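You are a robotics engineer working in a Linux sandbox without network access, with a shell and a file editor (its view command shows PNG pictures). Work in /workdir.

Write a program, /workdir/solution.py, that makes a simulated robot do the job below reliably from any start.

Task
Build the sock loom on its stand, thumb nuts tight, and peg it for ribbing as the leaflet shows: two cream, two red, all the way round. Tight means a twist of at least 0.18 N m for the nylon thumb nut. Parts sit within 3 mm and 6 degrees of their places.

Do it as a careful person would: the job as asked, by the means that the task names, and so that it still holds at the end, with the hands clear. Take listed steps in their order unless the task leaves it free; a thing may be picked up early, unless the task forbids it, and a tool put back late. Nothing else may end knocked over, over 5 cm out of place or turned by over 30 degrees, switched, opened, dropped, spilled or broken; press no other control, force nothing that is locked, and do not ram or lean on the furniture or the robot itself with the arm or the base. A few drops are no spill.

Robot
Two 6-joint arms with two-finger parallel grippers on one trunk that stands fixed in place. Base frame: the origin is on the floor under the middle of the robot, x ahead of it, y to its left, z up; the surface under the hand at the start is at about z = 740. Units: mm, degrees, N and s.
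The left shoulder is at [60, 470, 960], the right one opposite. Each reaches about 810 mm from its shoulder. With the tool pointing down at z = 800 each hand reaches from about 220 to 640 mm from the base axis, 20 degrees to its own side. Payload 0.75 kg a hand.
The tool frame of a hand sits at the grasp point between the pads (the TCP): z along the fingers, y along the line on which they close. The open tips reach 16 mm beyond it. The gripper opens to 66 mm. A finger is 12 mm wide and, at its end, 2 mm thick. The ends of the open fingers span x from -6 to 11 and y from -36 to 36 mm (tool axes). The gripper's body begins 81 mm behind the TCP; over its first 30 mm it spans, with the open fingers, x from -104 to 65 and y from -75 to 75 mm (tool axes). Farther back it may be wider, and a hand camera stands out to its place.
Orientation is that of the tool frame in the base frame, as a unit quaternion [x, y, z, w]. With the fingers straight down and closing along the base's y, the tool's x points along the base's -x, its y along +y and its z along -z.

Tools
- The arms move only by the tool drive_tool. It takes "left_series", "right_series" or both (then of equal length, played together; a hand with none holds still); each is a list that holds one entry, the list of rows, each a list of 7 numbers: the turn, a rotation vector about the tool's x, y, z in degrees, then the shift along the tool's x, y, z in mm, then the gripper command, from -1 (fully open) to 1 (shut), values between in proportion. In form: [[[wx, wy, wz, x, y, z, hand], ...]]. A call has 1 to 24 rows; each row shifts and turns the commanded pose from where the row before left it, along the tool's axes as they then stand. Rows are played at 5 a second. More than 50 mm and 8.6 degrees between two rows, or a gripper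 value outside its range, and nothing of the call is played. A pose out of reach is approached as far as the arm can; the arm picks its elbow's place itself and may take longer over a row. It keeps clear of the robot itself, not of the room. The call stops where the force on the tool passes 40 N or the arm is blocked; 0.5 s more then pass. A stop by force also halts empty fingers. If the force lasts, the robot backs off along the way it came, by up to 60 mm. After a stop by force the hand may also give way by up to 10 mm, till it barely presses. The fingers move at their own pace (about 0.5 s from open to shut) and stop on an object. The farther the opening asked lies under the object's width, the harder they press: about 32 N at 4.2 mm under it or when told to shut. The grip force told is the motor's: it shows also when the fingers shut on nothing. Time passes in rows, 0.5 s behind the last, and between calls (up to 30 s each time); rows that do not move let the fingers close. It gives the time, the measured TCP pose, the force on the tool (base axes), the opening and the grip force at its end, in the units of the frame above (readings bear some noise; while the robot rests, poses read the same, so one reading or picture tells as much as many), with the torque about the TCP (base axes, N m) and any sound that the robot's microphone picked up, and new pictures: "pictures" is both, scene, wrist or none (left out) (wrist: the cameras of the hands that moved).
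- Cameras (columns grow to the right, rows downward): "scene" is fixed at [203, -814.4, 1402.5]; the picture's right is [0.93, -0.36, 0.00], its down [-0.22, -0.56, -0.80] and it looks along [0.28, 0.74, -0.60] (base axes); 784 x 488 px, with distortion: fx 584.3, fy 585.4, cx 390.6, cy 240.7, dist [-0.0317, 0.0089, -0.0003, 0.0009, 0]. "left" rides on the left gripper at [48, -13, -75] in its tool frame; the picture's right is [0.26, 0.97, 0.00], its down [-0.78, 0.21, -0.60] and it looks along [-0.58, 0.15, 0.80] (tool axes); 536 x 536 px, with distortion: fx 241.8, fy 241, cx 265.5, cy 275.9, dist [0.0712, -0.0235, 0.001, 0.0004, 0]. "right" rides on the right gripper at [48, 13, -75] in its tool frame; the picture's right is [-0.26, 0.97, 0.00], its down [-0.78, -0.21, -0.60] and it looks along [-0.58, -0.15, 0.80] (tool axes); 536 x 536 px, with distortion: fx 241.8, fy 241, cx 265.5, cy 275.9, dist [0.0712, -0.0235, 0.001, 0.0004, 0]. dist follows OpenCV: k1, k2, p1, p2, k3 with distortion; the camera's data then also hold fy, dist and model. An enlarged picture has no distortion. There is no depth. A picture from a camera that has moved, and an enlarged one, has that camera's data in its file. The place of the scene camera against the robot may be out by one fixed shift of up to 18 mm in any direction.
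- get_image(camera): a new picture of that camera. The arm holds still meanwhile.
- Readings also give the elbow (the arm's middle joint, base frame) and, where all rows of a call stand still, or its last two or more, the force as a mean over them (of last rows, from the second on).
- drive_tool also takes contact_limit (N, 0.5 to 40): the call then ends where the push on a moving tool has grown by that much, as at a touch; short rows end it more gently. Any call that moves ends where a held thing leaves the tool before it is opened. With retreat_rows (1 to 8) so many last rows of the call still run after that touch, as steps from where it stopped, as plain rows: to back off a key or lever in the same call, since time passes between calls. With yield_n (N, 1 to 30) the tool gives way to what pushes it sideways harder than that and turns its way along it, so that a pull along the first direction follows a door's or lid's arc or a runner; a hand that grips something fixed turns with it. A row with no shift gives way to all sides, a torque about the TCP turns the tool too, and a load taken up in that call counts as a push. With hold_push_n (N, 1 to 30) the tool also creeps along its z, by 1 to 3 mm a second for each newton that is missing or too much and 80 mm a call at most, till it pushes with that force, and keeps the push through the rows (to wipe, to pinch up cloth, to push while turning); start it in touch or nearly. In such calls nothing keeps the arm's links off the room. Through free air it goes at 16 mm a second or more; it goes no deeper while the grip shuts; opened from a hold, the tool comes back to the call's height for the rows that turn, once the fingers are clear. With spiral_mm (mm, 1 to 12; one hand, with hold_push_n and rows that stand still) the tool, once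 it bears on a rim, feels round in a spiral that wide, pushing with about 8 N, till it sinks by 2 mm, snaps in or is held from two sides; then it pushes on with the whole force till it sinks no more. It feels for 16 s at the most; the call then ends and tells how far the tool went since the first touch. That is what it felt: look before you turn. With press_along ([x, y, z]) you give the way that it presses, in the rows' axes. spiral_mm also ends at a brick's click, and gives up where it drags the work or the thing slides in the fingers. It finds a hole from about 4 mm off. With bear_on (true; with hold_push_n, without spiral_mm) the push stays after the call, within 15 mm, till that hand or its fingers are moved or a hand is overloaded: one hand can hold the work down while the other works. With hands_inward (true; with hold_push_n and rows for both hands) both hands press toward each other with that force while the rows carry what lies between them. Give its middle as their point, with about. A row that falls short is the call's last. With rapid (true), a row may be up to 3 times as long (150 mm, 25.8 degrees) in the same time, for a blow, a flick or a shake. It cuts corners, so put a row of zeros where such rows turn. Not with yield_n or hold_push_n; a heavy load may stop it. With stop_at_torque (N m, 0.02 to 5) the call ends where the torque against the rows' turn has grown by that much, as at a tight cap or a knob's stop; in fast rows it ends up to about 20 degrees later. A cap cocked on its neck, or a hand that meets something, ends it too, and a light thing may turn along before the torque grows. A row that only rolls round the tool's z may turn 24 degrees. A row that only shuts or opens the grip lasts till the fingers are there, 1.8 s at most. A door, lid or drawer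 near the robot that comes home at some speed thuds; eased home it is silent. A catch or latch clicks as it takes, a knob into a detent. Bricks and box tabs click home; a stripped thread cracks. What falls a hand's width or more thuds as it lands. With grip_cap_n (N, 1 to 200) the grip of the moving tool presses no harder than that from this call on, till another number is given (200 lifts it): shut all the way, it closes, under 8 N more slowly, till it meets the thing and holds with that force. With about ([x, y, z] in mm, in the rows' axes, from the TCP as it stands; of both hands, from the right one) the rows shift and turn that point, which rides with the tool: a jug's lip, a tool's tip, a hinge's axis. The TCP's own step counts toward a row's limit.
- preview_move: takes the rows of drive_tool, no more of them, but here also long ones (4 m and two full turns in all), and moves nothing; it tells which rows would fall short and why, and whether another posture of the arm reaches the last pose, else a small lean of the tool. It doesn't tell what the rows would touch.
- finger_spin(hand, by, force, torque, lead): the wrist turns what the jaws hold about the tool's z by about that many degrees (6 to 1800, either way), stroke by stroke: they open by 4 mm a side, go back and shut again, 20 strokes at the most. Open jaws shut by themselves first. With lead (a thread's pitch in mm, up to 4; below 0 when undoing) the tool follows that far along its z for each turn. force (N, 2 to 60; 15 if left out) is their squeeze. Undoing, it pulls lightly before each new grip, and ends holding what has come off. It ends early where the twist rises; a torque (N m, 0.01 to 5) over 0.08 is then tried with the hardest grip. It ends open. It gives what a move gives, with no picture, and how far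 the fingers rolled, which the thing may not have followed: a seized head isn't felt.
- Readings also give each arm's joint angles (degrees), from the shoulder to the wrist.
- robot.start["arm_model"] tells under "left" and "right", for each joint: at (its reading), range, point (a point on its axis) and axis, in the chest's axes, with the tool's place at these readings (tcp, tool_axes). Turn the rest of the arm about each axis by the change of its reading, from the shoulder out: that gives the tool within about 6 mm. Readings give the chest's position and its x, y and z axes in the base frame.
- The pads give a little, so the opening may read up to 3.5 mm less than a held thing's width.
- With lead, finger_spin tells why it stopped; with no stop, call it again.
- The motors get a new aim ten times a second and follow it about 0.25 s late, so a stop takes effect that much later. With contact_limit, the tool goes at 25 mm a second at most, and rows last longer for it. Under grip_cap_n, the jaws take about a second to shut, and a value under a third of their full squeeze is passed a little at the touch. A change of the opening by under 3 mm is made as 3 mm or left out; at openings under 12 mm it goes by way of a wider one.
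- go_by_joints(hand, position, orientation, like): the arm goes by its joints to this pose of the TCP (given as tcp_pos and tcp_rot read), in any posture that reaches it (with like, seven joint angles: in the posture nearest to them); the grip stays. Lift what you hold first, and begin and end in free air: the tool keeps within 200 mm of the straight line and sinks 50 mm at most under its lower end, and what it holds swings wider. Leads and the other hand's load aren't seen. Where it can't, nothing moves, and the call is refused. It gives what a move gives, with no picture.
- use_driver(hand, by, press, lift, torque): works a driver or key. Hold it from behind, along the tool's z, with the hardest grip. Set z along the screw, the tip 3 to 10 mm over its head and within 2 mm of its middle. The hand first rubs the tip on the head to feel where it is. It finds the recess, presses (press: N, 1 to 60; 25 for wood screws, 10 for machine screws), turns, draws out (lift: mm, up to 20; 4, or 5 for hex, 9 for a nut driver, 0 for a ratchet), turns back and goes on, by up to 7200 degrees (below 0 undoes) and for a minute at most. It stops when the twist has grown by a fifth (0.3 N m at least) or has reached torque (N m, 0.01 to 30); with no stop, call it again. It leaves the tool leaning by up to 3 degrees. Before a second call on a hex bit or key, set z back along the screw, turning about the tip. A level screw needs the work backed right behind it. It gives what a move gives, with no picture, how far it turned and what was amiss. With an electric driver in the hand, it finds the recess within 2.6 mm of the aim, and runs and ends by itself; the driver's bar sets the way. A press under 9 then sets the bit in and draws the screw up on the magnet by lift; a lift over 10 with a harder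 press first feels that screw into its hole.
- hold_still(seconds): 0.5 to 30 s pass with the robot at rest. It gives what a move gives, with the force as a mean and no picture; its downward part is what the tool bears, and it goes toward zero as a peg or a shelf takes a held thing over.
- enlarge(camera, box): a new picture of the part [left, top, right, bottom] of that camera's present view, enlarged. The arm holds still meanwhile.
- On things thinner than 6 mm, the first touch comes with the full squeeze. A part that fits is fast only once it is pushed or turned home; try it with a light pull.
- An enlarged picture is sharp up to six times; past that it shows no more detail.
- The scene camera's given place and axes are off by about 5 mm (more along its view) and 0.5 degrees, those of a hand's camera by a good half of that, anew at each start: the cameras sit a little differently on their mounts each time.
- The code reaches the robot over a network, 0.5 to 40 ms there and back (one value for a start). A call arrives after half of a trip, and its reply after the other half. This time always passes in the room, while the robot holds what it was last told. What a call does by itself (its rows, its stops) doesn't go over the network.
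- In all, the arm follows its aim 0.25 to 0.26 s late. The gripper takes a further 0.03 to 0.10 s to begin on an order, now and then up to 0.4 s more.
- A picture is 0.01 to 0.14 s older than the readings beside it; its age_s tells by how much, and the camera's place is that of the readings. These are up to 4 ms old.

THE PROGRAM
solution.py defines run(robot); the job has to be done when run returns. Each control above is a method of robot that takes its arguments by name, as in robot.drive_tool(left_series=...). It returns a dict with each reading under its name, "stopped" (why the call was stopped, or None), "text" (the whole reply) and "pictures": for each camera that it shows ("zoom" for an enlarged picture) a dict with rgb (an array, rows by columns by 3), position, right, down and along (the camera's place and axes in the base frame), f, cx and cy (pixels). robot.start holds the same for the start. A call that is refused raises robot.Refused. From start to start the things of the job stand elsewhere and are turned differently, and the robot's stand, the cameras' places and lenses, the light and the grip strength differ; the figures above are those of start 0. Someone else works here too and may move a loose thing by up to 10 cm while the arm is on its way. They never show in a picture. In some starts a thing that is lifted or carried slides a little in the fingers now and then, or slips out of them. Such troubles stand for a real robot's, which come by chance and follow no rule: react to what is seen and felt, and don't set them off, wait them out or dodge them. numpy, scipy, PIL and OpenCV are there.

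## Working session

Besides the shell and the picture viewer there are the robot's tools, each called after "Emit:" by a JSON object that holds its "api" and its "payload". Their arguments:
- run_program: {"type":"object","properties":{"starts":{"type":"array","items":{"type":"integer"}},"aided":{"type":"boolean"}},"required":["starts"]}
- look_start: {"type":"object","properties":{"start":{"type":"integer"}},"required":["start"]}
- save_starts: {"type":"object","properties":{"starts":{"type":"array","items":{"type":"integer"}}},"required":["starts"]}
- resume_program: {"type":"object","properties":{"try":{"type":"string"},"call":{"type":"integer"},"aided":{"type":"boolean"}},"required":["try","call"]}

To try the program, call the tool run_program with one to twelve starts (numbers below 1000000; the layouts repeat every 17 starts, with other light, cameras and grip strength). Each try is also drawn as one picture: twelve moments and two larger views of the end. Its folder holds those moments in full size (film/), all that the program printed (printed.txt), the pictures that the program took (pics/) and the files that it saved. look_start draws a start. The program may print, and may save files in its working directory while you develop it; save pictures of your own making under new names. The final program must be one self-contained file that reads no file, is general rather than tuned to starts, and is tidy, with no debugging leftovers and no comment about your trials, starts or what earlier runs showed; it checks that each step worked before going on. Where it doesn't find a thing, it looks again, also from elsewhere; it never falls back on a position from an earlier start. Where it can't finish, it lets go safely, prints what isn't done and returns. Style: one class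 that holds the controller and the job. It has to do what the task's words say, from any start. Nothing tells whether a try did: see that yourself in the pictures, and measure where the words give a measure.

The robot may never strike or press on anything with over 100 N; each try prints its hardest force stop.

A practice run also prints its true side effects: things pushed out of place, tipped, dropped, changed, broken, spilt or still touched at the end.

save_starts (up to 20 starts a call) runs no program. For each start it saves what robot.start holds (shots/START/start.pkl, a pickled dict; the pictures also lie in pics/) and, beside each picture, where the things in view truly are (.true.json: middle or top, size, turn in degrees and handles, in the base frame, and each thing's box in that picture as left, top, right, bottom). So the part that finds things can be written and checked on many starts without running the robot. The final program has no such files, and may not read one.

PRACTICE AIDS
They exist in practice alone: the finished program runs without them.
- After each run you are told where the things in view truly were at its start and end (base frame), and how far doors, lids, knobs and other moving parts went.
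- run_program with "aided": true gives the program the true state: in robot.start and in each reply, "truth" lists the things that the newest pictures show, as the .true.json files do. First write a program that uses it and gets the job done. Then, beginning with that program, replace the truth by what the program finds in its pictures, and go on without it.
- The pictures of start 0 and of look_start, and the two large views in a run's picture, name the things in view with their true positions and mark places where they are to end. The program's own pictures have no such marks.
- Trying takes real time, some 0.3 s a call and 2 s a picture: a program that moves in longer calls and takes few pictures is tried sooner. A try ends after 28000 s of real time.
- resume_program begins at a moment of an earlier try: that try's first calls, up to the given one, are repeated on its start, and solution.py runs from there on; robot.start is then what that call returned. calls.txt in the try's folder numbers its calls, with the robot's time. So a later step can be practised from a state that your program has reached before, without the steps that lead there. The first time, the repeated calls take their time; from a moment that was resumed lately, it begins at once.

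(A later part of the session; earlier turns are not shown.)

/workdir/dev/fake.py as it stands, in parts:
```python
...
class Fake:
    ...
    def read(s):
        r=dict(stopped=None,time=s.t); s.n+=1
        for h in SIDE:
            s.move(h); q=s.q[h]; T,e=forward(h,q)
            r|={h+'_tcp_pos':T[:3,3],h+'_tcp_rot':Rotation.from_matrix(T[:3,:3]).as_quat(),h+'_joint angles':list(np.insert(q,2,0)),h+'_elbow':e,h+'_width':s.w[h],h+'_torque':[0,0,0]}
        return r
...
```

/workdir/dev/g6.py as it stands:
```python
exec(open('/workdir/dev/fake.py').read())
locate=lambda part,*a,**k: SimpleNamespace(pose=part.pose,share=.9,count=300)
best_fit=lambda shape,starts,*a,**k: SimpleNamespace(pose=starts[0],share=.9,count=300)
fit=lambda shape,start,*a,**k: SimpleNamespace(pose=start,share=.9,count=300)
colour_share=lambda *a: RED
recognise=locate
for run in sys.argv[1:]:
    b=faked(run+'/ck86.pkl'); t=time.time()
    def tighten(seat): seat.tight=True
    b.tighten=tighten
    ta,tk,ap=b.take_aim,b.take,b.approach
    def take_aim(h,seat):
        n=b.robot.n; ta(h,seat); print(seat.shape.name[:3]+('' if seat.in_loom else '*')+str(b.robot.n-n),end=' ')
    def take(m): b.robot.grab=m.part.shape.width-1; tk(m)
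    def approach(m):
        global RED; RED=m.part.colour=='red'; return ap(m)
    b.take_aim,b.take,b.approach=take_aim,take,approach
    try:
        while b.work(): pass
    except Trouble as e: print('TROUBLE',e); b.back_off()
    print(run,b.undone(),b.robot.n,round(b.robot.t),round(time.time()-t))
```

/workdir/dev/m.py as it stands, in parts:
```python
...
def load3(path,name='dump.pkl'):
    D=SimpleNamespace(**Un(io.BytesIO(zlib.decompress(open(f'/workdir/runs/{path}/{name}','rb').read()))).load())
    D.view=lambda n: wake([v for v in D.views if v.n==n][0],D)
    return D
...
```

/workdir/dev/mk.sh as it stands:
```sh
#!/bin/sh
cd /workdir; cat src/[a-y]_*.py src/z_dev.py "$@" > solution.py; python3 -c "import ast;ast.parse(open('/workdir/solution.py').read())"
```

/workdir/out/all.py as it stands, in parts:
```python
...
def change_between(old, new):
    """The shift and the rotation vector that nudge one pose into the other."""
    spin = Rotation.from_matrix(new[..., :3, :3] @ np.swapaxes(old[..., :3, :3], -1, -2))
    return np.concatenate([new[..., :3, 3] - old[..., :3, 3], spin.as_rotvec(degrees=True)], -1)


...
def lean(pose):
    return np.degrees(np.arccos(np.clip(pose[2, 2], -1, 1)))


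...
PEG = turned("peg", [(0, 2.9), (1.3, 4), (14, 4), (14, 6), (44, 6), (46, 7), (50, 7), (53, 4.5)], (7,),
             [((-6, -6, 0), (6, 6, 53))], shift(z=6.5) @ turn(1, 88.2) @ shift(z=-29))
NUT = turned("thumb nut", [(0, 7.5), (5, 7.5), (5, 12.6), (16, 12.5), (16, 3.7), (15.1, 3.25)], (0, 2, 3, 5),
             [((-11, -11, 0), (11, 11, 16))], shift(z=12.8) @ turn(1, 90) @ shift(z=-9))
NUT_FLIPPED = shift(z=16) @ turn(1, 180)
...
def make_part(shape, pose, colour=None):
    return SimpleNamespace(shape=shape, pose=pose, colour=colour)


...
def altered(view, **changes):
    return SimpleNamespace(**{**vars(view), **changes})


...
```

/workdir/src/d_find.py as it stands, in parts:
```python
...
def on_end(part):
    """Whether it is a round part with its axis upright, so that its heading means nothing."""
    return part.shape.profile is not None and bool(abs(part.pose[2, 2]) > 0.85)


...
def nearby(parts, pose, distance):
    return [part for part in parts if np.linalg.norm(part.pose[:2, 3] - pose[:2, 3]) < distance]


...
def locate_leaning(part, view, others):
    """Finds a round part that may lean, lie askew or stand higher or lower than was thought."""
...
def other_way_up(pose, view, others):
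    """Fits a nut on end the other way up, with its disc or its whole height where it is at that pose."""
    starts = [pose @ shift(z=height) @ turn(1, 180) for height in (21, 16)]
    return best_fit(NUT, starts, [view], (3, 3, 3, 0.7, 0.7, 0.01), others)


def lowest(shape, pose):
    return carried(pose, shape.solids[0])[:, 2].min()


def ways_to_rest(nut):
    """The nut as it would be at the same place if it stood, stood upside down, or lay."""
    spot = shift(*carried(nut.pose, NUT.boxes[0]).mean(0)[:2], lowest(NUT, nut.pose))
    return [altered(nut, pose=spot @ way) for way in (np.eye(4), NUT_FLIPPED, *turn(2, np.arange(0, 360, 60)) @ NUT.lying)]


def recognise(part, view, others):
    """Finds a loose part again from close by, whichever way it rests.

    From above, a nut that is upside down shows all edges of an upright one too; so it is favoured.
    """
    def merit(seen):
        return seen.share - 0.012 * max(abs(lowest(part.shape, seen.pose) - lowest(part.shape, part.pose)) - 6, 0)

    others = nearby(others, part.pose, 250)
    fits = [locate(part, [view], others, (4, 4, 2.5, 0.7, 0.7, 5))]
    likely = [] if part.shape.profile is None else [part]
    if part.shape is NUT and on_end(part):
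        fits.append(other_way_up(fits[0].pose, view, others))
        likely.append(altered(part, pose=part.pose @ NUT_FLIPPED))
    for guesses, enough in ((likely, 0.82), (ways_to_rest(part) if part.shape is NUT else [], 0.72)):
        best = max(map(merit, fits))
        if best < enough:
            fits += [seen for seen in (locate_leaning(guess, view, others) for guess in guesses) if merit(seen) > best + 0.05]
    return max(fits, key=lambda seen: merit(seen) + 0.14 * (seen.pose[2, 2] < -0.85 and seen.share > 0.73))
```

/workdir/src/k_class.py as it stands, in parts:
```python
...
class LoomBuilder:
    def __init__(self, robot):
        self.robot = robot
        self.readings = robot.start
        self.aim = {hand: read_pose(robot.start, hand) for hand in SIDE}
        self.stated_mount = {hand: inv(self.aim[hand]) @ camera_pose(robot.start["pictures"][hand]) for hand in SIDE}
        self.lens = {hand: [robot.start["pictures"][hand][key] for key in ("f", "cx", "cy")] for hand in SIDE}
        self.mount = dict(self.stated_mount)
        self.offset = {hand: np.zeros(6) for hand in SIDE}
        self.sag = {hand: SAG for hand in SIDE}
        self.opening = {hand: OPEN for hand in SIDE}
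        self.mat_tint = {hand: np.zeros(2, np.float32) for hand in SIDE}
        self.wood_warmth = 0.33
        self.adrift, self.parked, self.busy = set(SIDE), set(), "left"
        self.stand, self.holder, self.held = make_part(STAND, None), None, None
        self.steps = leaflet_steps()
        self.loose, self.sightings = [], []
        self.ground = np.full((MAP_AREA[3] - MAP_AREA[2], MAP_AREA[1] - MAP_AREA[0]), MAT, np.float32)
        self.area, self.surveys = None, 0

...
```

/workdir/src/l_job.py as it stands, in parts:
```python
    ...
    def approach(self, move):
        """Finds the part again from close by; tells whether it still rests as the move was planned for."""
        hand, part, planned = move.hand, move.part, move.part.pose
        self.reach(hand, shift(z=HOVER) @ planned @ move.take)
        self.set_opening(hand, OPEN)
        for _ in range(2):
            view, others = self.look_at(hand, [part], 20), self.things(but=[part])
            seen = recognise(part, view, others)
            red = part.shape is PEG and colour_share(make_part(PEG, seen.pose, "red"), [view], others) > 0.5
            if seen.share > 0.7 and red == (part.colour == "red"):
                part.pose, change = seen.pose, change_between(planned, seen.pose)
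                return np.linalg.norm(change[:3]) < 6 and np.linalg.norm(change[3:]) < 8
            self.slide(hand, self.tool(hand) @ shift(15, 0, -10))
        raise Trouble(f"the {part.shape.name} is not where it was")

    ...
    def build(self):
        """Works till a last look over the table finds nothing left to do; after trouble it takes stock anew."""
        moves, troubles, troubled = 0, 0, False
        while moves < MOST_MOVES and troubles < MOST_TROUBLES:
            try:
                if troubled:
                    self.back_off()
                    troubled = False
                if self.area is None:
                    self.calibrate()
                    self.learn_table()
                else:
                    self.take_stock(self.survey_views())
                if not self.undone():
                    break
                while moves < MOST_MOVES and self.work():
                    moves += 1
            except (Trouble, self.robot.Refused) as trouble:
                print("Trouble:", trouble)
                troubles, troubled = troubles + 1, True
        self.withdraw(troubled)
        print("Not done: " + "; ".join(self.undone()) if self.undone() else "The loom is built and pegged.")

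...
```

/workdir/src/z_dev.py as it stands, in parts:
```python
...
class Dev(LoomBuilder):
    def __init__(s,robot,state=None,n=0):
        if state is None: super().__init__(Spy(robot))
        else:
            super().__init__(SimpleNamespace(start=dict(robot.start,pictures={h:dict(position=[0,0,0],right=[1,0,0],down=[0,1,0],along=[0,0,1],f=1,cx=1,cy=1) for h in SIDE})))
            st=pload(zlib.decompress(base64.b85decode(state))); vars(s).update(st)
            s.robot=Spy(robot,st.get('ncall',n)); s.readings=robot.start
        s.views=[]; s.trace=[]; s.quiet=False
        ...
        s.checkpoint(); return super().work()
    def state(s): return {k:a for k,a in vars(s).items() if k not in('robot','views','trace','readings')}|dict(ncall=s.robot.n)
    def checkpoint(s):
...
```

View /workdir/out/b.png

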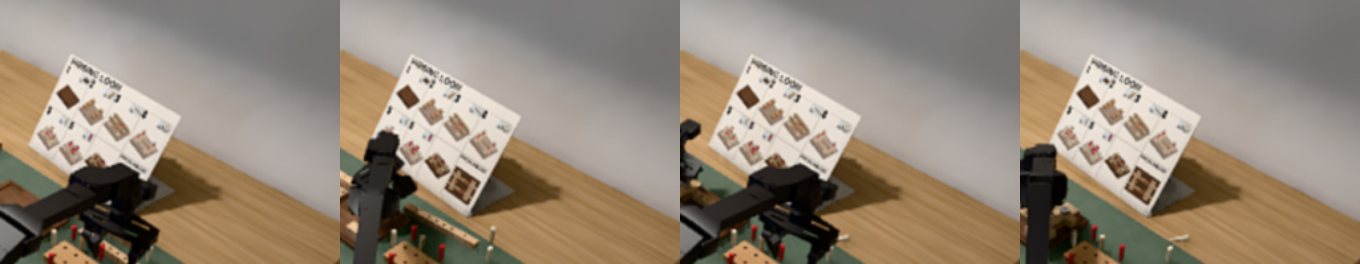

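```bash
cd /workdir; python3 - <<'EOF'
def sub(path, old, new, count=1):
    s=open(path).read()
    assert s.count(old)==count, (path, old, s.count(old))
    open(path,'w').write(s.replace(old,new))
s=open('src/d_find.py').read()
i=s.index('def recognise(')
s=s[:i]+'''def upside_down(pose):
    return pose[2, 2] < -0.85


def recognise(part, view, others):
    """Finds a loose part again from close by, whichever way it rests; gives the pose and how well it fits.

    From above, a nut that is upside down shows all edges of an upright one too, and its collar but faintly.
    So it is favoured, and the more if it was seen to be upside down before.
    """
    sight = view.camera[:3, 3] - part.pose[:3, 3]
    known = upside_down(part.pose) and sight[2] > 0.95 * np.linalg.norm(sight)

    def merit(seen):
        favour = 0.3 * (seen.share > 0.55) if known else 0.14 * (seen.share > 0.73)
        rise = abs(lowest(part.shape, seen.pose) - lowest(part.shape, part.pose))
        return seen.share + favour * upside_down(seen.pose) - 0.012 * max(rise - 6, 0)

    others = nearby(others, part.pose, 250)
    fits = [locate(part, [view], others, (4, 4, 2.5, 0.7, 0.7, 5))]
    likely = [] if part.shape.profile is None else [part]
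    if part.shape is NUT and on_end(part):
        fits += [] if known else [other_way_up(fits[0].pose, view, others)]
        likely.append(altered(part, pose=part.pose @ NUT_FLIPPED))
    for guesses, enough in ((likely, 0.82), (ways_to_rest(part) if part.shape is NUT else [], 0.72)):
        best = max(map(merit, fits))
        if best < enough:
            fits += [seen for seen in (locate_leaning(guess, view, others) for guess in guesses) if merit(seen) > best + 0.05]
    best = max(fits, key=merit)
    return best.pose, merit(best)
'''
open('src/d_find.py','w').write(s)
sub('src/l_job.py','''            seen = recognise(part, view, others)
            red = part.shape is PEG and colour_share(make_part(PEG, seen.pose, "red"), [view], others) > 0.5
            if seen.share > 0.7 and red == (part.colour == "red"):
                part.pose, change = seen.pose, change_between(planned, seen.pose)
''','''            pose, merit = recognise(part, view, others)
            red = part.shape is PEG and colour_share(make_part(PEG, pose, "red"), [view], others) > 0.5
            if merit > 0.7 and red == (part.colour == "red"):
                part.pose, change = pose, change_between(planned, pose)
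''')
sub('src/l_job.py','except (Trouble, self.robot.Refused) as trouble:','except self.mishaps as trouble:',2)
sub('src/k_class.py','''        self.readings = robot.start
''','''        self.mishaps = (Trouble, robot.Refused, ValueError, cv2.error)
        self.readings = robot.start
''')
sub('src/z_dev.py',"super().__init__(SimpleNamespace(start=","super().__init__(SimpleNamespace(Refused=robot.Refused,start=")
sub('src/z_dev.py',"if k not in('robot','views','trace','readings')}","if k not in('robot','views','trace','readings','mishaps')}")
sub('dev/g6.py','recognise=locate','recognise=lambda part,*a: (part.pose,.9)')
EOF
cat > dev/j9.py <<'EOF'
exec(open('/workdir/dev/m.py').read())
for run,ns in (('025_start54',[392]+list(range(762,814))),('024_start47',(944,946,1129,1187)),('024_start44',(766,748)),('024_start37',(381,765,767,833,835,867)),('025_start64',(877,879,880))):
    D=load3(run)
    for n in ns:
        fs=[f for f in D.fits if f[0]==n]
        if not fs: continue
        v=D.view(n); f=fs[0]; t=time.time(); s=v.camera[:3,3]-f[2][:3,3]
        pose,m=recognise(make_part(NUT,f[2],'pale'),v,f[4]); print(run,n,round(lean(f[2])),round(s[2]/np.linalg.norm(s),3),'->',round(m,2),pose[:3,3].round(1),round(lean(pose)),round(time.time()-t,1))
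EOF
python3 dev/j9.py;  timeout 300 python3 dev/g6.py 025_start53 025_start63 025_start58
```

```text
025_start54 764 180 0.977 -> 0.99 [668.8 423.  759.9] 180 0.1
025_start54 766 1 0.891 -> 0.98 [668.4 423.8 760.5] 180 0.2
025_start54 768 180 0.98 -> 0.99 [668.7 422.6 760.1] 179 0.1
025_start54 770 10 0.838 -> 1.02 [668.6 423.8 760.1] 180 0.9
025_start54 772 180 0.983 -> 1.01 [668.8 422.8 760. ] 180 0.1
025_start54 774 1 0.892 -> 1.02 [668.2 423.6 760.6] 180 0.1
025_start54 776 180 0.98 -> 1.0 [668.8 422.6 760. ] 180 0.1
025_start54 778 1 0.896 -> 1.03 [668.2 423.8 760.5] 180 0.1
025_start54 780 180 0.981 -> 0.94 [668.8 422.8 760. ] 180 0.1
025_start54 782 0 0.895 -> 1.03 [668.3 423.7 760.7] 180 0.1
025_start54 784 180 0.98 -> 0.96 [668.9 422.8 760.2] 180 0.1
025_start54 786 1 0.887 -> 1.02 [668.1 423.6 760.7] 180 0.1
025_start54 788 180 0.983 -> 0.98 [668.6 422.7 760.1] 180 0.1
025_start54 790 0 0.892 -> 1.05 [668.3 423.8 760.4] 180 0.1
025_start54 792 180 0.98 -> 0.92 [668.7 422.8 760.2] 180 0.1
025_start54 794 0 0.893 -> 1.04 [667.9 423.7 760.9] 180 0.1
025_start54 796 180 0.981 -> 0.91 [668.8 422.6 760.3] 179 0.1
025_start54 798 12 0.822 -> 0.99 [668.  423.7 760.7] 180 0.6
025_start54 800 180 0.98 -> 0.92 [668.7 422.7 760.3] 180 0.1
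025_start54 802 1 0.894 -> 1.01 [668.4 423.8 760.5] 180 0.1
025_start54 804 180 0.98 -> 1.01 [668.5 422.6 760. ] 180 0.1
025_start54 806 7 0.853 -> 0.95 [667.5 423.2 761.2] 177 0.6
025_start54 809 177 0.976 -> 0.98 [668.8 422.7 760. ] 177 0.1
025_start54 811 2 0.895 -> 1.03 [668.3 423.7 760.5] 180 0.1
025_start54 813 180 0.981 -> 1.06 [668.7 422.8 759.7] 180 0.1
024_start47 944 0 0.824 -> 0.85 [688.1 429.2 742.5] 14 0.5
024_start47 946 0 0.777 -> 0.92 [688.1 429.2 742.5] 14 0.5
024_start47 1129 0 0.803 -> 0.87 [688.1 429.2 743.1] 14 0.5
024_start47 1187 90 0.816 -> 0.89 [687.9 429.1 742.4] 14 3.0
024_start44 766 90 0.948 -> 0.78 [ 300.2 -112.1  761.2] 90 0.6
024_start44 748 90 0.846 -> 0.84 [629.6 383.2 753.4] 90 0.0
024_start37 381 0 0.824 -> 1.03 [667.2 423.7 760.6] 180 0.1
024_start37 765 180 0.971 -> 1.15 [667.6 423.3 759.7] 180 0.0
024_start37 767 0 0.902 -> 1.04 [667.2 423.9 761.4] 179 0.1
024_start37 833 180 0.972 -> 1.15 [668.  423.  759.8] 180 0.0
024_start37 835 1 0.899 -> 0.97 [666.6 423.5 761.8] 178 0.1
024_start37 867 0 0.932 -> 0.99 [396.6 -57.9 814.3] 180 0.1
025_start64 877 0 0.788 -> 0.9 [687.6 429.8 743.3] 14 0.6
025_start64 879 14 0.896 -> 0.93 [687.9 429.6 743.5] 14 0.0
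cro4 cro*1 cro3 rai1 rai1 thu1 thu*1 thu1 thu1 thu2 peg1 peg*2 peg2 peg1 peg1 peg1 peg1 peg1 peg1 peg3 peg4 peg1 peg1 025_start53 [] 386 607 22
cro3 cro*1 cro3 rai1 rai*1 rai1 thu1 thu*1 thu1 thu1 thu2 peg1 peg1 peg1 peg1 peg1 peg1 peg1 peg1 peg1 peg1 peg1 peg1 025_start63 [] 375 566 18
cro3 cro1 rai1 rai2 thu1 thu1 thu1 thu1 peg1 peg*1 peg1 peg1 peg1 peg1 peg1 peg1 peg1 peg2 peg4 peg1 peg3 025_start58 [] 353 545 19
```

```bash
cd /workdir; dev/mk.sh; cp solution.py out/solution_026.py
```

```text
(no output)
```

Emit:
{"api": "run_program", "payload": {"starts": [51,52,55,56,57,59,60,62,65,66,67,71]}}

```text
start 51: the program ran to its end; ended at 1804 s after 1341 calls; force stops 0; side effects: none; picture: runs/026_start51/film.png
truly, at the start (base frame, mm): loom cross bar middle [337.0, 250.0, 768.0], turned 179.0 degrees; loom cross bar middle [539.0, 195.0, 768.0], turned -26.0 degrees; loom rail middle [565.0, -305.0, 759.0], turned -90.0 degrees; loom rail middle [625.0, -305.0, 759.0], turned -90.0 degrees; knit peg middle [419.0, -282.0, 775.0], turned -128.0 degrees; knit peg middle [524.0, -344.0, 775.0], turned 154.0 degrees; purl peg middle [674.0, -375.0, 775.0], turned 180.0 degrees; purl peg middle [459.0, -442.0, 775.0], turned 81.0 degrees; knit peg middle [520.0, -191.0, 775.0], turned -63.0 degrees; knit peg middle [520.0, -452.0, 775.0], turned 54.0 degrees; purl peg middle [525.0, -397.0, 775.0], turned -128.0 degrees; purl peg middle [564.0, -448.0, 775.0], turned 131.0 degrees; knit peg middle [529.0, -268.0, 775.0], turned -111.0 degrees; knit peg middle [660.0, -176.0, 775.0], turned 178.0 degrees; purl peg middle [520.0, -305.0, 775.0], turned -61.0 degrees; purl peg middle [673.0, -211.0, 775.0], turned 171.0 degrees
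truly, at the end (base frame, mm): loom cross bar middle [479.0, 37.0, 786.0], turned 88.0 degrees; loom cross bar middle [476.0, -103.0, 786.0], turned -92.0 degrees; loom rail middle [441.0, -31.0, 787.0], turned 88.0 degrees; loom rail middle [513.0, -34.0, 787.0], turned -91.0 degrees; knit peg middle [488.0, -91.0, 808.0], turned -119.0 degrees; knit peg middle [442.0, -19.0, 809.0], turned -177.0 degrees; purl peg middle [441.0, -43.0, 809.0], turned 155.0 degrees; knit peg middle [514.0, -21.0, 809.0], turned -43.0 degrees; knit peg middle [464.0, -90.0, 808.0], turned 54.0 degrees; purl peg middle [513.0, -69.0, 809.0], turned -69.0 degrees; purl peg middle [467.0, 26.0, 808.0], turned 161.0 degrees; knit peg middle [443.0, 5.0, 809.0], turned -123.0 degrees; purl peg middle [513.0, -45.0, 809.0], turned -12.0 degrees; purl peg middle [440.0, -67.0, 809.0], turned -89.0 degrees; nylon thumb nut middle [512.0, -110.0, 805.0], turned -147.0 degrees; nylon thumb nut middle [443.0, 44.0, 805.0], turned -176.0 degrees
The loom is built and pegged.

start 52: the program ran to its end; ended at 1928 s after 1415 calls; force stops 0; side effects: none; picture: runs/026_start52/film.png
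truly, at the start (base frame, mm): loom cross bar middle [450.0, 260.0, 768.0], turned -90.0 degrees; loom cross bar middle [367.0, 360.0, 768.0], turned 90.0 degrees; loom rail middle [515.0, -205.0, 759.0], turned -90.0 degrees; loom rail middle [575.0, -205.0, 759.0], turned -90.0 degrees; knit peg middle [396.0, -115.0, 781.0], turned -90.0 degrees; knit peg middle [366.0, -294.0, 775.0], turned 161.0 degrees; purl peg middle [610.0, -251.0, 775.0], turned 56.0 degrees; purl peg middle [442.0, -349.0, 775.0], turned -35.0 degrees; knit peg middle [386.0, -390.0, 766.0], turned 79.0 degrees; knit peg middle [619.0, -292.0, 775.0], turned -121.0 degrees; purl peg middle [382.0, -338.0, 775.0], turned -123.0 degrees; knit peg middle [465.0, -181.0, 775.0], turned 76.0 degrees; knit peg middle [463.0, -231.0, 775.0], turned -19.0 degrees; purl peg middle [467.0, -136.0, 775.0], turned 148.0 degrees; purl peg middle [367.0, -252.0, 775.0], turned -90.0 degrees; nylon thumb nut middle [348.0, 469.0, 757.0], turned 171.0 degrees
truly, at the end (base frame, mm): loom cross bar middle [431.0, 1.0, 786.0], turned -90.0 degrees; loom cross bar middle [431.0, 140.0, 786.0], turned 90.0 degrees; loom rail middle [467.0, 70.0, 787.0], turned -90.0 degrees; loom rail middle [395.0, 70.0, 787.0], turned -90.0 degrees; knit peg middle [467.0, 82.0, 809.0], turned -70.0 degrees; knit peg middle [467.0, 106.0, 809.0], turned 171.0 degrees; purl peg middle [467.0, 35.0, 809.0], turned 106.0 degrees; purl peg middle [443.0, 128.0, 808.0], turned 136.0 degrees; knit peg middle [395.0, 106.0, 809.0], turned -71.0 degrees; knit peg middle [419.0, 13.0, 808.0], turned -122.0 degrees; purl peg middle [395.0, 34.0, 809.0], turned -16.0 degrees; purl peg middle [395.0, 58.0, 809.0], turned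 -73.0 degrees; knit peg middle [394.0, 82.0, 809.0], turned 101.0 degrees; knit peg middle [443.0, 12.0, 808.0], turned 2.0 degrees; purl peg middle [466.0, 58.0, 809.0], turned 177.0 degrees; purl peg middle [419.0, 128.0, 808.0], turned 61.0 degrees
Trouble: the cross bar is not where it was
The loom is built and pegged.

start 55: the program ran to its end; ended at 2121 s after 1511 calls; force stops 0; side effects: none; picture: runs/026_start55/film.png
truly, at the start (base frame, mm): loom cross bar middle [550.0, 236.0, 768.0], turned 84.0 degrees; loom cross bar middle [370.0, 243.0, 768.0], turned -86.0 degrees; loom rail middle [515.0, -205.0, 759.0], turned -90.0 degrees; loom rail middle [575.0, -205.0, 759.0], turned -90.0 degrees; knit peg middle [355.0, -74.0, 755.0], turned -136.0 degrees; knit peg middle [475.0, -182.0, 775.0], turned -13.0 degrees; purl peg middle [484.0, -349.0, 775.0], turned -12.0 degrees; purl peg middle [368.0, -138.0, 775.0], turned 32.0 degrees; knit peg middle [609.0, -120.0, 775.0], turned 124.0 degrees; knit peg middle [478.0, -258.0, 775.0], turned 170.0 degrees; purl peg middle [435.0, -341.0, 775.0], turned -123.0 degrees; purl peg middle [411.0, -378.0, 775.0], turned -165.0 degrees; knit peg middle [618.0, -228.0, 775.0], turned -99.0 degrees; knit peg middle [376.0, -359.0, 775.0], turned 55.0 degrees; purl peg middle [466.0, -132.0, 775.0], turned -49.0 degrees; purl peg middle [480.0, -313.0, 775.0], turned -125.0 degrees
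truly, at the end (base frame, mm): loom cross bar middle [435.0, 134.0, 786.0], turned 88.0 degrees; loom cross bar middle [430.0, -5.0, 786.0], turned -92.0 degrees; loom rail middle [469.0, 64.0, 787.0], turned -92.0 degrees; loom rail middle [397.0, 65.0, 787.0], turned -92.0 degrees; knit peg middle [398.0, 101.0, 809.0], turned -57.0 degrees; knit peg middle [397.0, 78.0, 809.0], turned 13.0 degrees; purl peg middle [446.0, 122.0, 808.0], turned -125.0 degrees; purl peg middle [468.0, 28.0, 809.0], turned 59.0 degrees; knit peg middle [469.0, 76.0, 809.0], turned 152.0 degrees; knit peg middle [419.0, 7.0, 808.0], turned 157.0 degrees; purl peg middle [422.0, 123.0, 808.0], turned 116.0 degrees; purl peg middle [396.0, 29.0, 809.0], turned -67.0 degrees; knit peg middle [443.0, 6.0, 808.0], turned -75.0 degrees; knit peg middle [470.0, 99.0, 809.0], turned 73.0 degrees; purl peg middle [468.0, 52.0, 809.0], turned -22.0 degrees; purl peg middle [397.0, 54.0, 809.0], turned -77.0 degrees
Trouble: the thumb nut is not where it was
Trouble: no peg is to be seen
The loom is built and pegged.

start 56: the program ran to its end; ended at 1832 s after 1339 calls; force stops 0; side effects: none; picture: runs/026_start56/film.png
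truly, at the start (base frame, mm): loom cross bar middle [453.0, 195.0, 768.0], turned -102.0 degrees; loom cross bar middle [571.0, 333.0, 768.0], turned -57.0 degrees; loom rail middle [515.0, -255.0, 759.0], turned -90.0 degrees; loom rail middle [575.0, -255.0, 759.0], turned -90.0 degrees; knit peg middle [657.0, -283.0, 746.0], turned 90.0 degrees; knit peg middle [369.0, -146.0, 775.0], turned -176.0 degrees; purl peg middle [611.0, -227.0, 775.0], turned 53.0 degrees; purl peg middle [614.0, -321.0, 775.0], turned 117.0 degrees; knit peg middle [367.0, -189.0, 775.0], turned -71.0 degrees; knit peg middle [475.0, -329.0, 775.0], turned -47.0 degrees; purl peg middle [472.0, -173.0, 775.0], turned -62.0 degrees; purl peg middle [424.0, -403.0, 775.0], turned 99.0 degrees; knit peg middle [421.0, -444.0, 766.0], turned 76.0 degrees; knit peg middle [441.0, -132.0, 775.0], turned -15.0 degrees; purl peg middle [407.0, -129.0, 775.0], turned 169.0 degrees; purl peg middle [366.0, -273.0, 775.0], turned 65.0 degrees
truly, at the end (base frame, mm): loom cross bar middle [434.0, 84.0, 786.0], turned 89.0 degrees; loom cross bar middle [430.0, -56.0, 786.0], turned -91.0 degrees; loom rail middle [468.0, 14.0, 787.0], turned 89.0 degrees; loom rail middle [396.0, 15.0, 787.0], turned -92.0 degrees; knit peg middle [397.0, 51.0, 809.0], turned 49.0 degrees; knit peg middle [469.0, 49.0, 809.0], turned 173.0 degrees; purl peg middle [467.0, -22.0, 809.0], turned 101.0 degrees; purl peg middle [445.0, 72.0, 808.0], turned 146.0 degrees; knit peg middle [419.0, -44.0, 808.0], turned -103.0 degrees; knit peg middle [443.0, -44.0, 808.0], turned -18.0 degrees; purl peg middle [422.0, 72.0, 808.0], turned -74.0 degrees; purl peg middle [468.0, 2.0, 809.0], turned 157.0 degrees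; knit peg middle [397.0, 28.0, 809.0], turned 134.0 degrees; knit peg middle [469.0, 25.0, 809.0], turned 33.0 degrees; purl peg middle [395.0, -20.0, 809.0], turned 47.0 degrees; purl peg middle [396.0, 4.0, 809.0], turned 103.0 degrees
The loom is built and pegged.

start 57: the program ran to its end; ended at 1805 s after 1340 calls; force stops 0; side effects: none; picture: runs/026_start57/film.png
truly, at the start (base frame, mm): loom cross bar middle [450.0, 210.0, 768.0], turned -90.0 degrees; loom cross bar middle [293.0, 237.0, 768.0], turned 178.0 degrees; loom rail middle [515.0, -255.0, 759.0], turned -90.0 degrees; loom rail middle [575.0, -255.0, 759.0], turned -90.0 degrees; knit peg middle [428.0, -372.0, 775.0], turned -8.0 degrees; knit peg middle [460.0, -194.0, 775.0], turned 34.0 degrees; purl peg middle [424.0, -138.0, 775.0], turned 5.0 degrees; purl peg middle [475.0, -353.0, 775.0], turned -113.0 degrees; knit peg middle [507.0, -410.0, 775.0], turned -176.0 degrees; knit peg middle [481.0, -240.0, 775.0], turned 63.0 degrees; purl peg middle [617.0, -158.0, 775.0], turned 47.0 degrees; purl peg middle [628.0, -306.0, 775.0], turned -99.0 degrees; knit peg middle [439.0, -421.0, 775.0], turned 66.0 degrees; knit peg middle [367.0, -196.0, 775.0], turned -98.0 degrees; purl peg middle [461.0, -151.0, 775.0], turned 75.0 degrees; purl peg middle [374.0, -439.0, 766.0], turned 52.0 degrees
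truly, at the end (base frame, mm): loom cross bar middle [432.0, 91.0, 786.0], turned 92.0 degrees; loom cross bar middle [436.0, -48.0, 786.0], turned -88.0 degrees; loom rail middle [398.0, 20.0, 787.0], turned -88.0 degrees; loom rail middle [470.0, 23.0, 787.0], turned -88.0 degrees; knit peg middle [397.0, 56.0, 809.0], turned 60.0 degrees; knit peg middle [469.0, 59.0, 809.0], turned 85.0 degrees; purl peg middle [472.0, -13.0, 809.0], turned 37.0 degrees; purl peg middle [399.0, 8.0, 809.0], turned -62.0 degrees; knit peg middle [424.0, -36.0, 808.0], turned 175.0 degrees; knit peg middle [470.0, 35.0, 809.0], turned 74.0 degrees; purl peg middle [471.0, 11.0, 809.0], turned 88.0 degrees; purl peg middle [420.0, 79.0, 808.0], turned -88.0 degrees; knit peg middle [397.0, 31.0, 809.0], turned 106.0 degrees; knit peg middle [448.0, -36.0, 808.0], turned -87.0 degrees; purl peg middle [444.0, 79.0, 808.0], turned 87.0 degrees; purl peg middle [400.0, -16.0, 809.0], turned 143.0 degrees
Trouble: stopped in row 7 (right hand): the held thing left the tool; the commanded pose is now the measured one
The loom is built and pegged.

start 59: the program ran to its end; ended at 1898 s after 1350 calls; force stops 0; side effects: none; picture: runs/026_start59/film.png
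truly, at the start (base frame, mm): loom cross bar middle [411.0, 287.0, 768.0], turned -96.0 degrees; loom cross bar middle [450.0, 395.0, 768.0], turned -90.0 degrees; loom rail middle [515.0, -155.0, 759.0], turned -90.0 degrees; loom rail middle [575.0, -155.0, 759.0], turned -90.0 degrees; knit peg middle [612.0, -205.0, 775.0], turned -91.0 degrees; knit peg middle [612.0, -146.0, 775.0], turned -27.0 degrees; purl peg middle [471.0, -120.0, 775.0], turned 106.0 degrees; purl peg middle [371.0, -166.0, 775.0], turned 91.0 degrees; knit peg middle [340.0, -213.0, 755.0], turned 83.0 degrees; knit peg middle [476.0, -213.0, 775.0], turned -25.0 degrees; purl peg middle [456.0, -321.0, 775.0], turned -172.0 degrees; purl peg middle [396.0, -137.0, 781.0], turned -178.0 degrees; knit peg middle [407.0, -27.0, 775.0], turned 101.0 degrees; knit peg middle [381.0, -356.0, 746.0], turned 168.0 degrees; purl peg middle [477.0, -283.0, 775.0], turned -46.0 degrees; purl peg middle [420.0, -286.0, 775.0], turned 157.0 degrees
truly, at the end (base frame, mm): loom cross bar middle [431.0, 51.0, 786.0], turned -90.0 degrees; loom cross bar middle [431.0, 191.0, 786.0], turned 90.0 degrees; loom rail middle [467.0, 121.0, 787.0], turned -90.0 degrees; loom rail middle [395.0, 121.0, 787.0], turned -90.0 degrees; knit peg middle [419.0, 63.0, 808.0], turned -101.0 degrees; knit peg middle [443.0, 64.0, 808.0], turned -7.0 degrees; purl peg middle [468.0, 86.0, 809.0], turned 127.0 degrees; purl peg middle [395.0, 85.0, 809.0], turned 91.0 degrees; knit peg middle [395.0, 157.0, 809.0], turned 72.0 degrees; purl peg middle [467.0, 109.0, 809.0], turned 79.0 degrees; purl peg middle [443.0, 179.0, 808.0], turned 133.0 degrees; knit peg middle [467.0, 133.0, 809.0], turned 121.0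 degrees; knit peg middle [395.0, 133.0, 809.0], turned -18.0 degrees; purl peg middle [395.0, 109.0, 809.0], turned 15.0 degrees; purl peg middle [419.0, 179.0, 808.0], turned -103.0 degrees; nylon thumb nut middle [395.0, 45.0, 805.0], turned 17.0 degrees
The loom is built and pegged.

start 60: the program ran to its end; ended at 1788 s after 1307 calls; force stops 0; side effects: none; picture: runs/026_start60/film.png
truly, at the start (base frame, mm): loom cross bar middle [542.0, 58.0, 768.0], turned 4.0 degrees; loom cross bar middle [359.0, 260.0, 768.0], turned 82.0 degrees; loom rail middle [457.0, -373.0, 759.0], turned -94.0 degrees; loom rail middle [525.0, -305.0, 759.0], turned -90.0 degrees; knit peg middle [491.0, -195.0, 775.0], turned -30.0 degrees; knit peg middle [316.0, -352.0, 775.0], turned 69.0 degrees; purl peg middle [492.0, -227.0, 775.0], turned -81.0 degrees; purl peg middle [384.0, -359.0, 781.0], turned -90.0 degrees; knit peg middle [407.0, -465.0, 775.0], turned 102.0 degrees; knit peg middle [383.0, -183.0, 775.0], turned -177.0 degrees; purl peg middle [452.0, -214.0, 775.0], turned -89.0 degrees; purl peg middle [323.0, -471.0, 775.0], turned 152.0 degrees; knit peg middle [356.0, -442.0, 775.0], turned 133.0 degrees; knit peg middle [574.0, -362.0, 775.0], turned -80.0 degrees; purl peg middle [416.0, -224.0, 775.0], turned -74.0 degrees; purl peg middle [364.0, -493.0, 766.0], turned -148.0 degrees
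truly, at the end (base frame, mm): loom cross bar middle [383.0, -100.0, 786.0], turned -91.0 degrees; loom cross bar middle [384.0, 39.0, 786.0], turned 90.0 degrees; loom rail middle [347.0, -31.0, 787.0], turned -90.0 degrees; loom rail middle [419.0, -30.0, 787.0], turned -90.0 degrees; knit peg middle [348.0, 6.0, 809.0], turned -11.0 degrees; knit peg middle [347.0, -19.0, 809.0], turned 98.0 degrees; purl peg middle [420.0, -42.0, 809.0], turned -31.0 degrees; purl peg middle [396.0, 27.0, 808.0], turned 1.0 degrees; knit peg middle [395.0, -88.0, 808.0], turned 152.0 degrees; knit peg middle [420.0, -18.0, 809.0], turned -170.0 degrees; purl peg middle [371.0, 27.0, 808.0], turned -99.0 degrees; purl peg middle [419.0, -66.0, 809.0], turned -131.0 degrees; knit peg middle [371.0, -88.0, 808.0], turned 133.0 degrees; knit peg middle [420.0, 6.0, 809.0], turned -1.0 degrees; purl peg middle [347.0, -67.0, 809.0], turned -5.0 degrees; purl peg middle [348.0, -42.0, 809.0], turned -68.0 degrees
Trouble: the thumb nut is not where it was
The loom is built and pegged.

start 62: the program ran to its end; ended at 1928 s after 1392 calls; force stops 0; side effects: none; picture: runs/026_start62/film.png
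truly, at the start (base frame, mm): loom cross bar middle [566.0, 208.0, 768.0], turned -168.0 degrees; loom cross bar middle [430.0, 237.0, 768.0], turned -83.0 degrees; loom rail middle [515.0, -305.0, 759.0], turned -90.0 degrees; loom rail middle [586.0, -199.0, 759.0], turned -107.0 degrees; knit peg middle [343.0, -343.0, 755.0], turned -91.0 degrees; knit peg middle [368.0, -391.0, 775.0], turned 95.0 degrees; purl peg middle [371.0, -469.0, 775.0], turned 47.0 degrees; purl peg middle [342.0, -262.0, 755.0], turned 98.0 degrees; knit peg middle [365.0, -435.0, 775.0], turned -109.0 degrees; knit peg middle [476.0, -217.0, 775.0], turned -68.0 degrees; purl peg middle [593.0, -378.0, 775.0], turned -103.0 degrees; purl peg middle [601.0, -333.0, 775.0], turned 75.0 degrees; knit peg middle [462.0, -311.0, 775.0], turned -118.0 degrees; knit peg middle [438.0, -456.0, 775.0], turned 144.0 degrees; purl peg middle [402.0, -177.0, 775.0], turned -107.0 degrees; purl peg middle [472.0, -401.0, 775.0], turned -106.0 degrees
truly, at the end (base frame, mm): loom cross bar middle [435.0, -98.0, 786.0], turned -90.0 degrees; loom cross bar middle [434.0, 42.0, 786.0], turned 90.0 degrees; loom rail middle [399.0, -27.0, 787.0], turned -90.0 degrees; loom rail middle [471.0, -27.0, 787.0], turned -90.0 degrees; knit peg middle [399.0, 8.0, 809.0], turned -30.0 degrees; knit peg middle [423.0, -86.0, 808.0], turned 84.0 degrees; purl peg middle [423.0, 30.0, 808.0], turned 67.0 degrees; purl peg middle [399.0, -63.0, 809.0], turned 133.0 degrees; knit peg middle [399.0, -15.0, 809.0], turned -109.0 degrees; knit peg middle [471.0, -15.0, 809.0], turned -47.0 degrees; purl peg middle [471.0, -39.0, 809.0], turned -43.0 degrees; purl peg middle [447.0, 31.0, 808.0], turned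 76.0 degrees; knit peg middle [470.0, 9.0, 809.0], turned -58.0 degrees; knit peg middle [447.0, -86.0, 808.0], turned -165.0 degrees; purl peg middle [399.0, -39.0, 809.0], turned -57.0 degrees; purl peg middle [471.0, -63.0, 809.0], turned -45.0 degrees
Trouble: the fingers missed the thumb nut
The loom is built and pegged.

start 65: the program ran to its end; ended at 2020 s after 1466 calls; force stops 0; side effects: none; picture: runs/026_start65/film.png
truly, at the start (base frame, mm): loom cross bar middle [397.0, 317.0, 768.0], turned -108.0 degrees; loom cross bar middle [590.0, 221.0, 768.0], turned -2.0 degrees; loom rail middle [515.0, -205.0, 759.0], turned -90.0 degrees; loom rail middle [562.0, -229.0, 759.0], turned 90.0 degrees; knit peg middle [428.0, -350.0, 775.0], turned -119.0 degrees; knit peg middle [422.0, -80.0, 775.0], turned 40.0 degrees; purl peg middle [376.0, -373.0, 775.0], turned -36.0 degrees; purl peg middle [510.0, -364.0, 775.0], turned 78.0 degrees; knit peg middle [457.0, -81.0, 775.0], turned -41.0 degrees; knit peg middle [476.0, -377.0, 775.0], turned 150.0 degrees; purl peg middle [618.0, -117.0, 775.0], turned -177.0 degrees; purl peg middle [479.0, -339.0, 775.0], turned -78.0 degrees; knit peg middle [483.0, -308.0, 775.0], turned -159.0 degrees; knit peg middle [365.0, -114.0, 775.0], turned 9.0 degrees; purl peg middle [468.0, -157.0, 775.0], turned -33.0 degrees; purl peg middle [624.0, -259.0, 775.0], turned -7.0 degrees
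truly, at the end (base frame, mm): loom cross bar middle [425.0, 145.0, 786.0], turned 91.0 degrees; loom cross bar middle [429.0, 6.0, 786.0], turned -89.0 degrees; loom rail middle [391.0, 76.0, 787.0], turned -89.0 degrees; loom rail middle [463.0, 76.0, 787.0], turned 92.0 degrees; knit peg middle [441.0, 18.0, 808.0], turned -88.0 degrees; knit peg middle [463.0, 111.0, 809.0], turned 34.0 degrees; purl peg middle [392.0, 39.0, 809.0], turned 124.0 degrees; knit peg middle [417.0, 18.0, 808.0], turned 163.0 degrees; purl peg middle [464.0, 40.0, 809.0], turned -136.0 degrees; purl peg middle [438.0, 134.0, 808.0], turned 167.0 degrees; knit peg middle [463.0, 88.0, 809.0], turned 32.0 degrees; purl peg middle [392.0, 64.0, 809.0], turned -2.0 degrees; purl peg middle [464.0, 64.0, 809.0], turned 44.0 degrees; nylon thumb nut middle [465.0, 0.0, 805.0], turned -124.0 degrees; nylon thumb nut middle [389.0, 150.0, 805.0], turned -120.0 degrees; nylon thumb nut middle [393.0, -1.0, 805.0], turned -91.0 degrees
Trouble: the cross bar is not where it was
Trouble: stopped in row 7 (left hand): the held thing left the tool; the commanded pose is now the measured one
The loom is built and pegged.

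start 66: the program ran to its end; ended at 1975 s after 1449 calls; force stops 0; side effects: none; picture: runs/026_start66/film.png
truly, at the start (base frame, mm): loom cross bar middle [373.0, 246.0, 768.0], turned -80.0 degrees; loom cross bar middle [286.0, 18.0, 768.0], turned -6.0 degrees; loom rail middle [515.0, -305.0, 759.0], turned -90.0 degrees; loom rail middle [603.0, -372.0, 759.0], turned 86.0 degrees; knit peg middle [553.0, -224.0, 775.0], turned -177.0 degrees; knit peg middle [472.0, -434.0, 775.0], turned 64.0 degrees; purl peg middle [468.0, -300.0, 775.0], turned 25.0 degrees; purl peg middle [562.0, -422.0, 775.0], turned 21.0 degrees; knit peg middle [370.0, -439.0, 775.0], turned -87.0 degrees; knit peg middle [420.0, -432.0, 775.0], turned 127.0 degrees; purl peg middle [422.0, -176.0, 775.0], turned 114.0 degrees; purl peg middle [373.0, -187.0, 775.0], turned -164.0 degrees; knit peg middle [532.0, -445.0, 775.0], turned 173.0 degrees; knit peg middle [485.0, -466.0, 775.0], turned -12.0 degrees; purl peg middle [477.0, -255.0, 775.0], turned 127.0 degrees; purl peg middle [475.0, -346.0, 775.0], turned -140.0 degrees
truly, at the end (base frame, mm): loom cross bar middle [433.0, -103.0, 786.0], turned -91.0 degrees; loom cross bar middle [437.0, 36.0, 786.0], turned 89.0 degrees; loom rail middle [399.0, -33.0, 787.0], turned 89.0 degrees; loom rail middle [471.0, -34.0, 787.0], turned 89.0 degrees; knit peg middle [472.0, -22.0, 809.0], turned -158.0 degrees; knit peg middle [401.0, 3.0, 809.0], turned 141.0 degrees; purl peg middle [449.0, 24.0, 808.0], turned 44.0 degrees; purl peg middle [399.0, -69.0, 809.0], turned 109.0 degrees; knit peg middle [422.0, -91.0, 808.0], turned -99.0 degrees; knit peg middle [446.0, -92.0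, 808.0], turned 167.0 degrees; purl peg middle [471.0, -46.0, 809.0], turned 144.0 degrees; purl peg middle [471.0, -70.0, 809.0], turned -145.0 degrees; knit peg middle [472.0, 2.0, 809.0], turned -109.0 degrees; knit peg middle [400.0, -20.0, 809.0], turned 66.0 degrees; purl peg middle [425.0, 25.0, 808.0], turned 116.0 degrees; purl peg middle [399.0, -45.0, 809.0], turned -82.0 degrees
Trouble: stopped in row 1 (right hand): the held thing left the tool; the commanded pose is now the measured one
Trouble: the thumb nut is not where it was
The loom is built and pegged.

start 67: the program ran to its end; ended at 1976 s after 1418 calls; force stops 0; side effects: none; picture: runs/026_start67/film.png
truly, at the start (base frame, mm): loom cross bar middle [463.0, 80.0, 768.0], turned 95.0 degrees; loom cross bar middle [340.0, 177.0, 768.0], turned 76.0 degrees; loom rail middle [465.0, -355.0, 759.0], turned -90.0 degrees; loom rail middle [522.0, -244.0, 759.0], turned 81.0 degrees; knit peg middle [555.0, -427.0, 775.0], turned 11.0 degrees; knit peg middle [320.0, -293.0, 775.0], turned 81.0 degrees; purl peg middle [428.0, -337.0, 775.0], turned -24.0 degrees; purl peg middle [331.0, -492.0, 775.0], turned 167.0 degrees; knit peg middle [414.0, -301.0, 775.0], turned 34.0 degrees; knit peg middle [363.0, -523.0, 775.0], turned 122.0 degrees; purl peg middle [435.0, -557.0, 746.0], turned 10.0 degrees; purl peg middle [419.0, -243.0, 775.0], turned 80.0 degrees; knit peg middle [428.0, -380.0, 775.0], turned 74.0 degrees; knit peg middle [378.0, -491.0, 775.0], turned -175.0 degrees; purl peg middle [445.0, -490.0, 775.0], turned -1.0 degrees; purl peg middle [420.0, -442.0, 775.0], turned -107.0 degrees
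truly, at the end (base frame, mm): loom cross bar middle [379.0, -162.0, 786.0], turned -89.0 degrees; loom cross bar middle [377.0, -22.0, 786.0], turned 91.0 degrees; loom rail middle [342.0, -93.0, 787.0], turned -89.0 degrees; loom rail middle [413.0, -93.0, 787.0], turned 91.0 degrees; knit peg middle [342.0, -57.0, 809.0], turned 83.0 degrees; knit peg middle [366.0, -150.0, 808.0], turned 64.0 degrees; purl peg middle [414.0, -104.0, 809.0], turned 47.0 degrees; purl peg middle [365.0, -34.0, 808.0], turned 178.0 degrees; knit peg middle [342.0, -81.0, 809.0], turned 56.0 degrees; knit peg middle [413.0, -81.0, 809.0], turned -177.0 degrees; purl peg middle [343.0, -129.0, 809.0], turned 57.0 degrees; purl peg middle [413.0, -129.0, 809.0], turned 133.0 degrees; knit peg middle [390.0, -150.0, 808.0], turned 104.0 degrees; knit peg middle [413.0, -56.0, 809.0], turned -93.0 degrees; purl peg middle [389.0, -34.0, 808.0], turned 100.0 degrees; purl peg middle [342.0, -105.0, 809.0], turned -15.0 degrees
Trouble: the thumb nut is not where it was
The loom is built and pegged.

start 71: the program ran to its end; ended at 1957 s after 1388 calls; force stops 0; side effects: none; picture: runs/026_start71/film.png
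truly, at the start (base frame, mm): loom cross bar middle [345.0, 227.0, 768.0], turned -130.0 degrees; loom cross bar middle [595.0, 258.0, 768.0], turned -178.0 degrees; loom rail middle [491.0, -257.0, 759.0], turned 88.0 degrees; loom rail middle [575.0, -255.0, 759.0], turned -90.0 degrees; knit peg middle [472.0, -417.0, 775.0], turned 164.0 degrees; knit peg middle [528.0, -273.0, 775.0], turned 1.0 degrees; purl peg middle [390.0, -438.0, 766.0], turned 152.0 degrees; purl peg middle [524.0, -400.0, 775.0], turned -163.0 degrees; knit peg middle [529.0, -367.0, 775.0], turned -110.0 degrees; knit peg middle [382.0, -136.0, 775.0], turned 101.0 degrees; purl peg middle [434.0, -345.0, 781.0], turned -77.0 degrees; purl peg middle [634.0, -251.0, 766.0], turned -94.0 degrees; knit peg middle [368.0, -213.0, 775.0], turned -69.0 degrees; knit peg middle [635.0, -296.0, 766.0], turned -36.0 degrees; purl peg middle [367.0, -330.0, 775.0], turned -29.0 degrees; purl peg middle [608.0, -147.0, 775.0], turned 125.0 degrees
truly, at the end (base frame, mm): loom cross bar middle [434.0, 87.0, 786.0], turned 90.0 degrees; loom cross bar middle [434.0, -52.0, 786.0], turned -90.0 degrees; loom rail middle [470.0, 19.0, 787.0], turned -90.0 degrees; loom rail middle [398.0, 17.0, 787.0], turned -90.0 degrees; knit peg middle [422.0, -40.0, 808.0], turned 148.0 degrees; knit peg middle [399.0, 29.0, 809.0], turned 41.0 degrees; purl peg middle [398.0, 5.0, 809.0], turned -148.0 degrees; purl peg middle [470.0, 6.0, 809.0], turned -103.0 degrees; knit peg middle [398.0, 53.0, 809.0], turned -80.0 degrees; knit peg middle [471.0, 54.0, 809.0], turned 85.0 degrees; purl peg middle [470.0, -17.0, 809.0], turned -28.0 degrees; purl peg middle [398.0, -19.0, 809.0], turned -4.0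 degrees; knit peg middle [446.0, -40.0, 808.0], turned -59.0 degrees; knit peg middle [470.0, 31.0, 809.0], turned -6.0 degrees; purl peg middle [422.0, 75.0, 808.0], turned 122.0 degrees; purl peg middle [446.0, 75.0, 808.0], turned 146.0 degrees
Trouble: no peg is to be seen
The loom is built and pegged.
```

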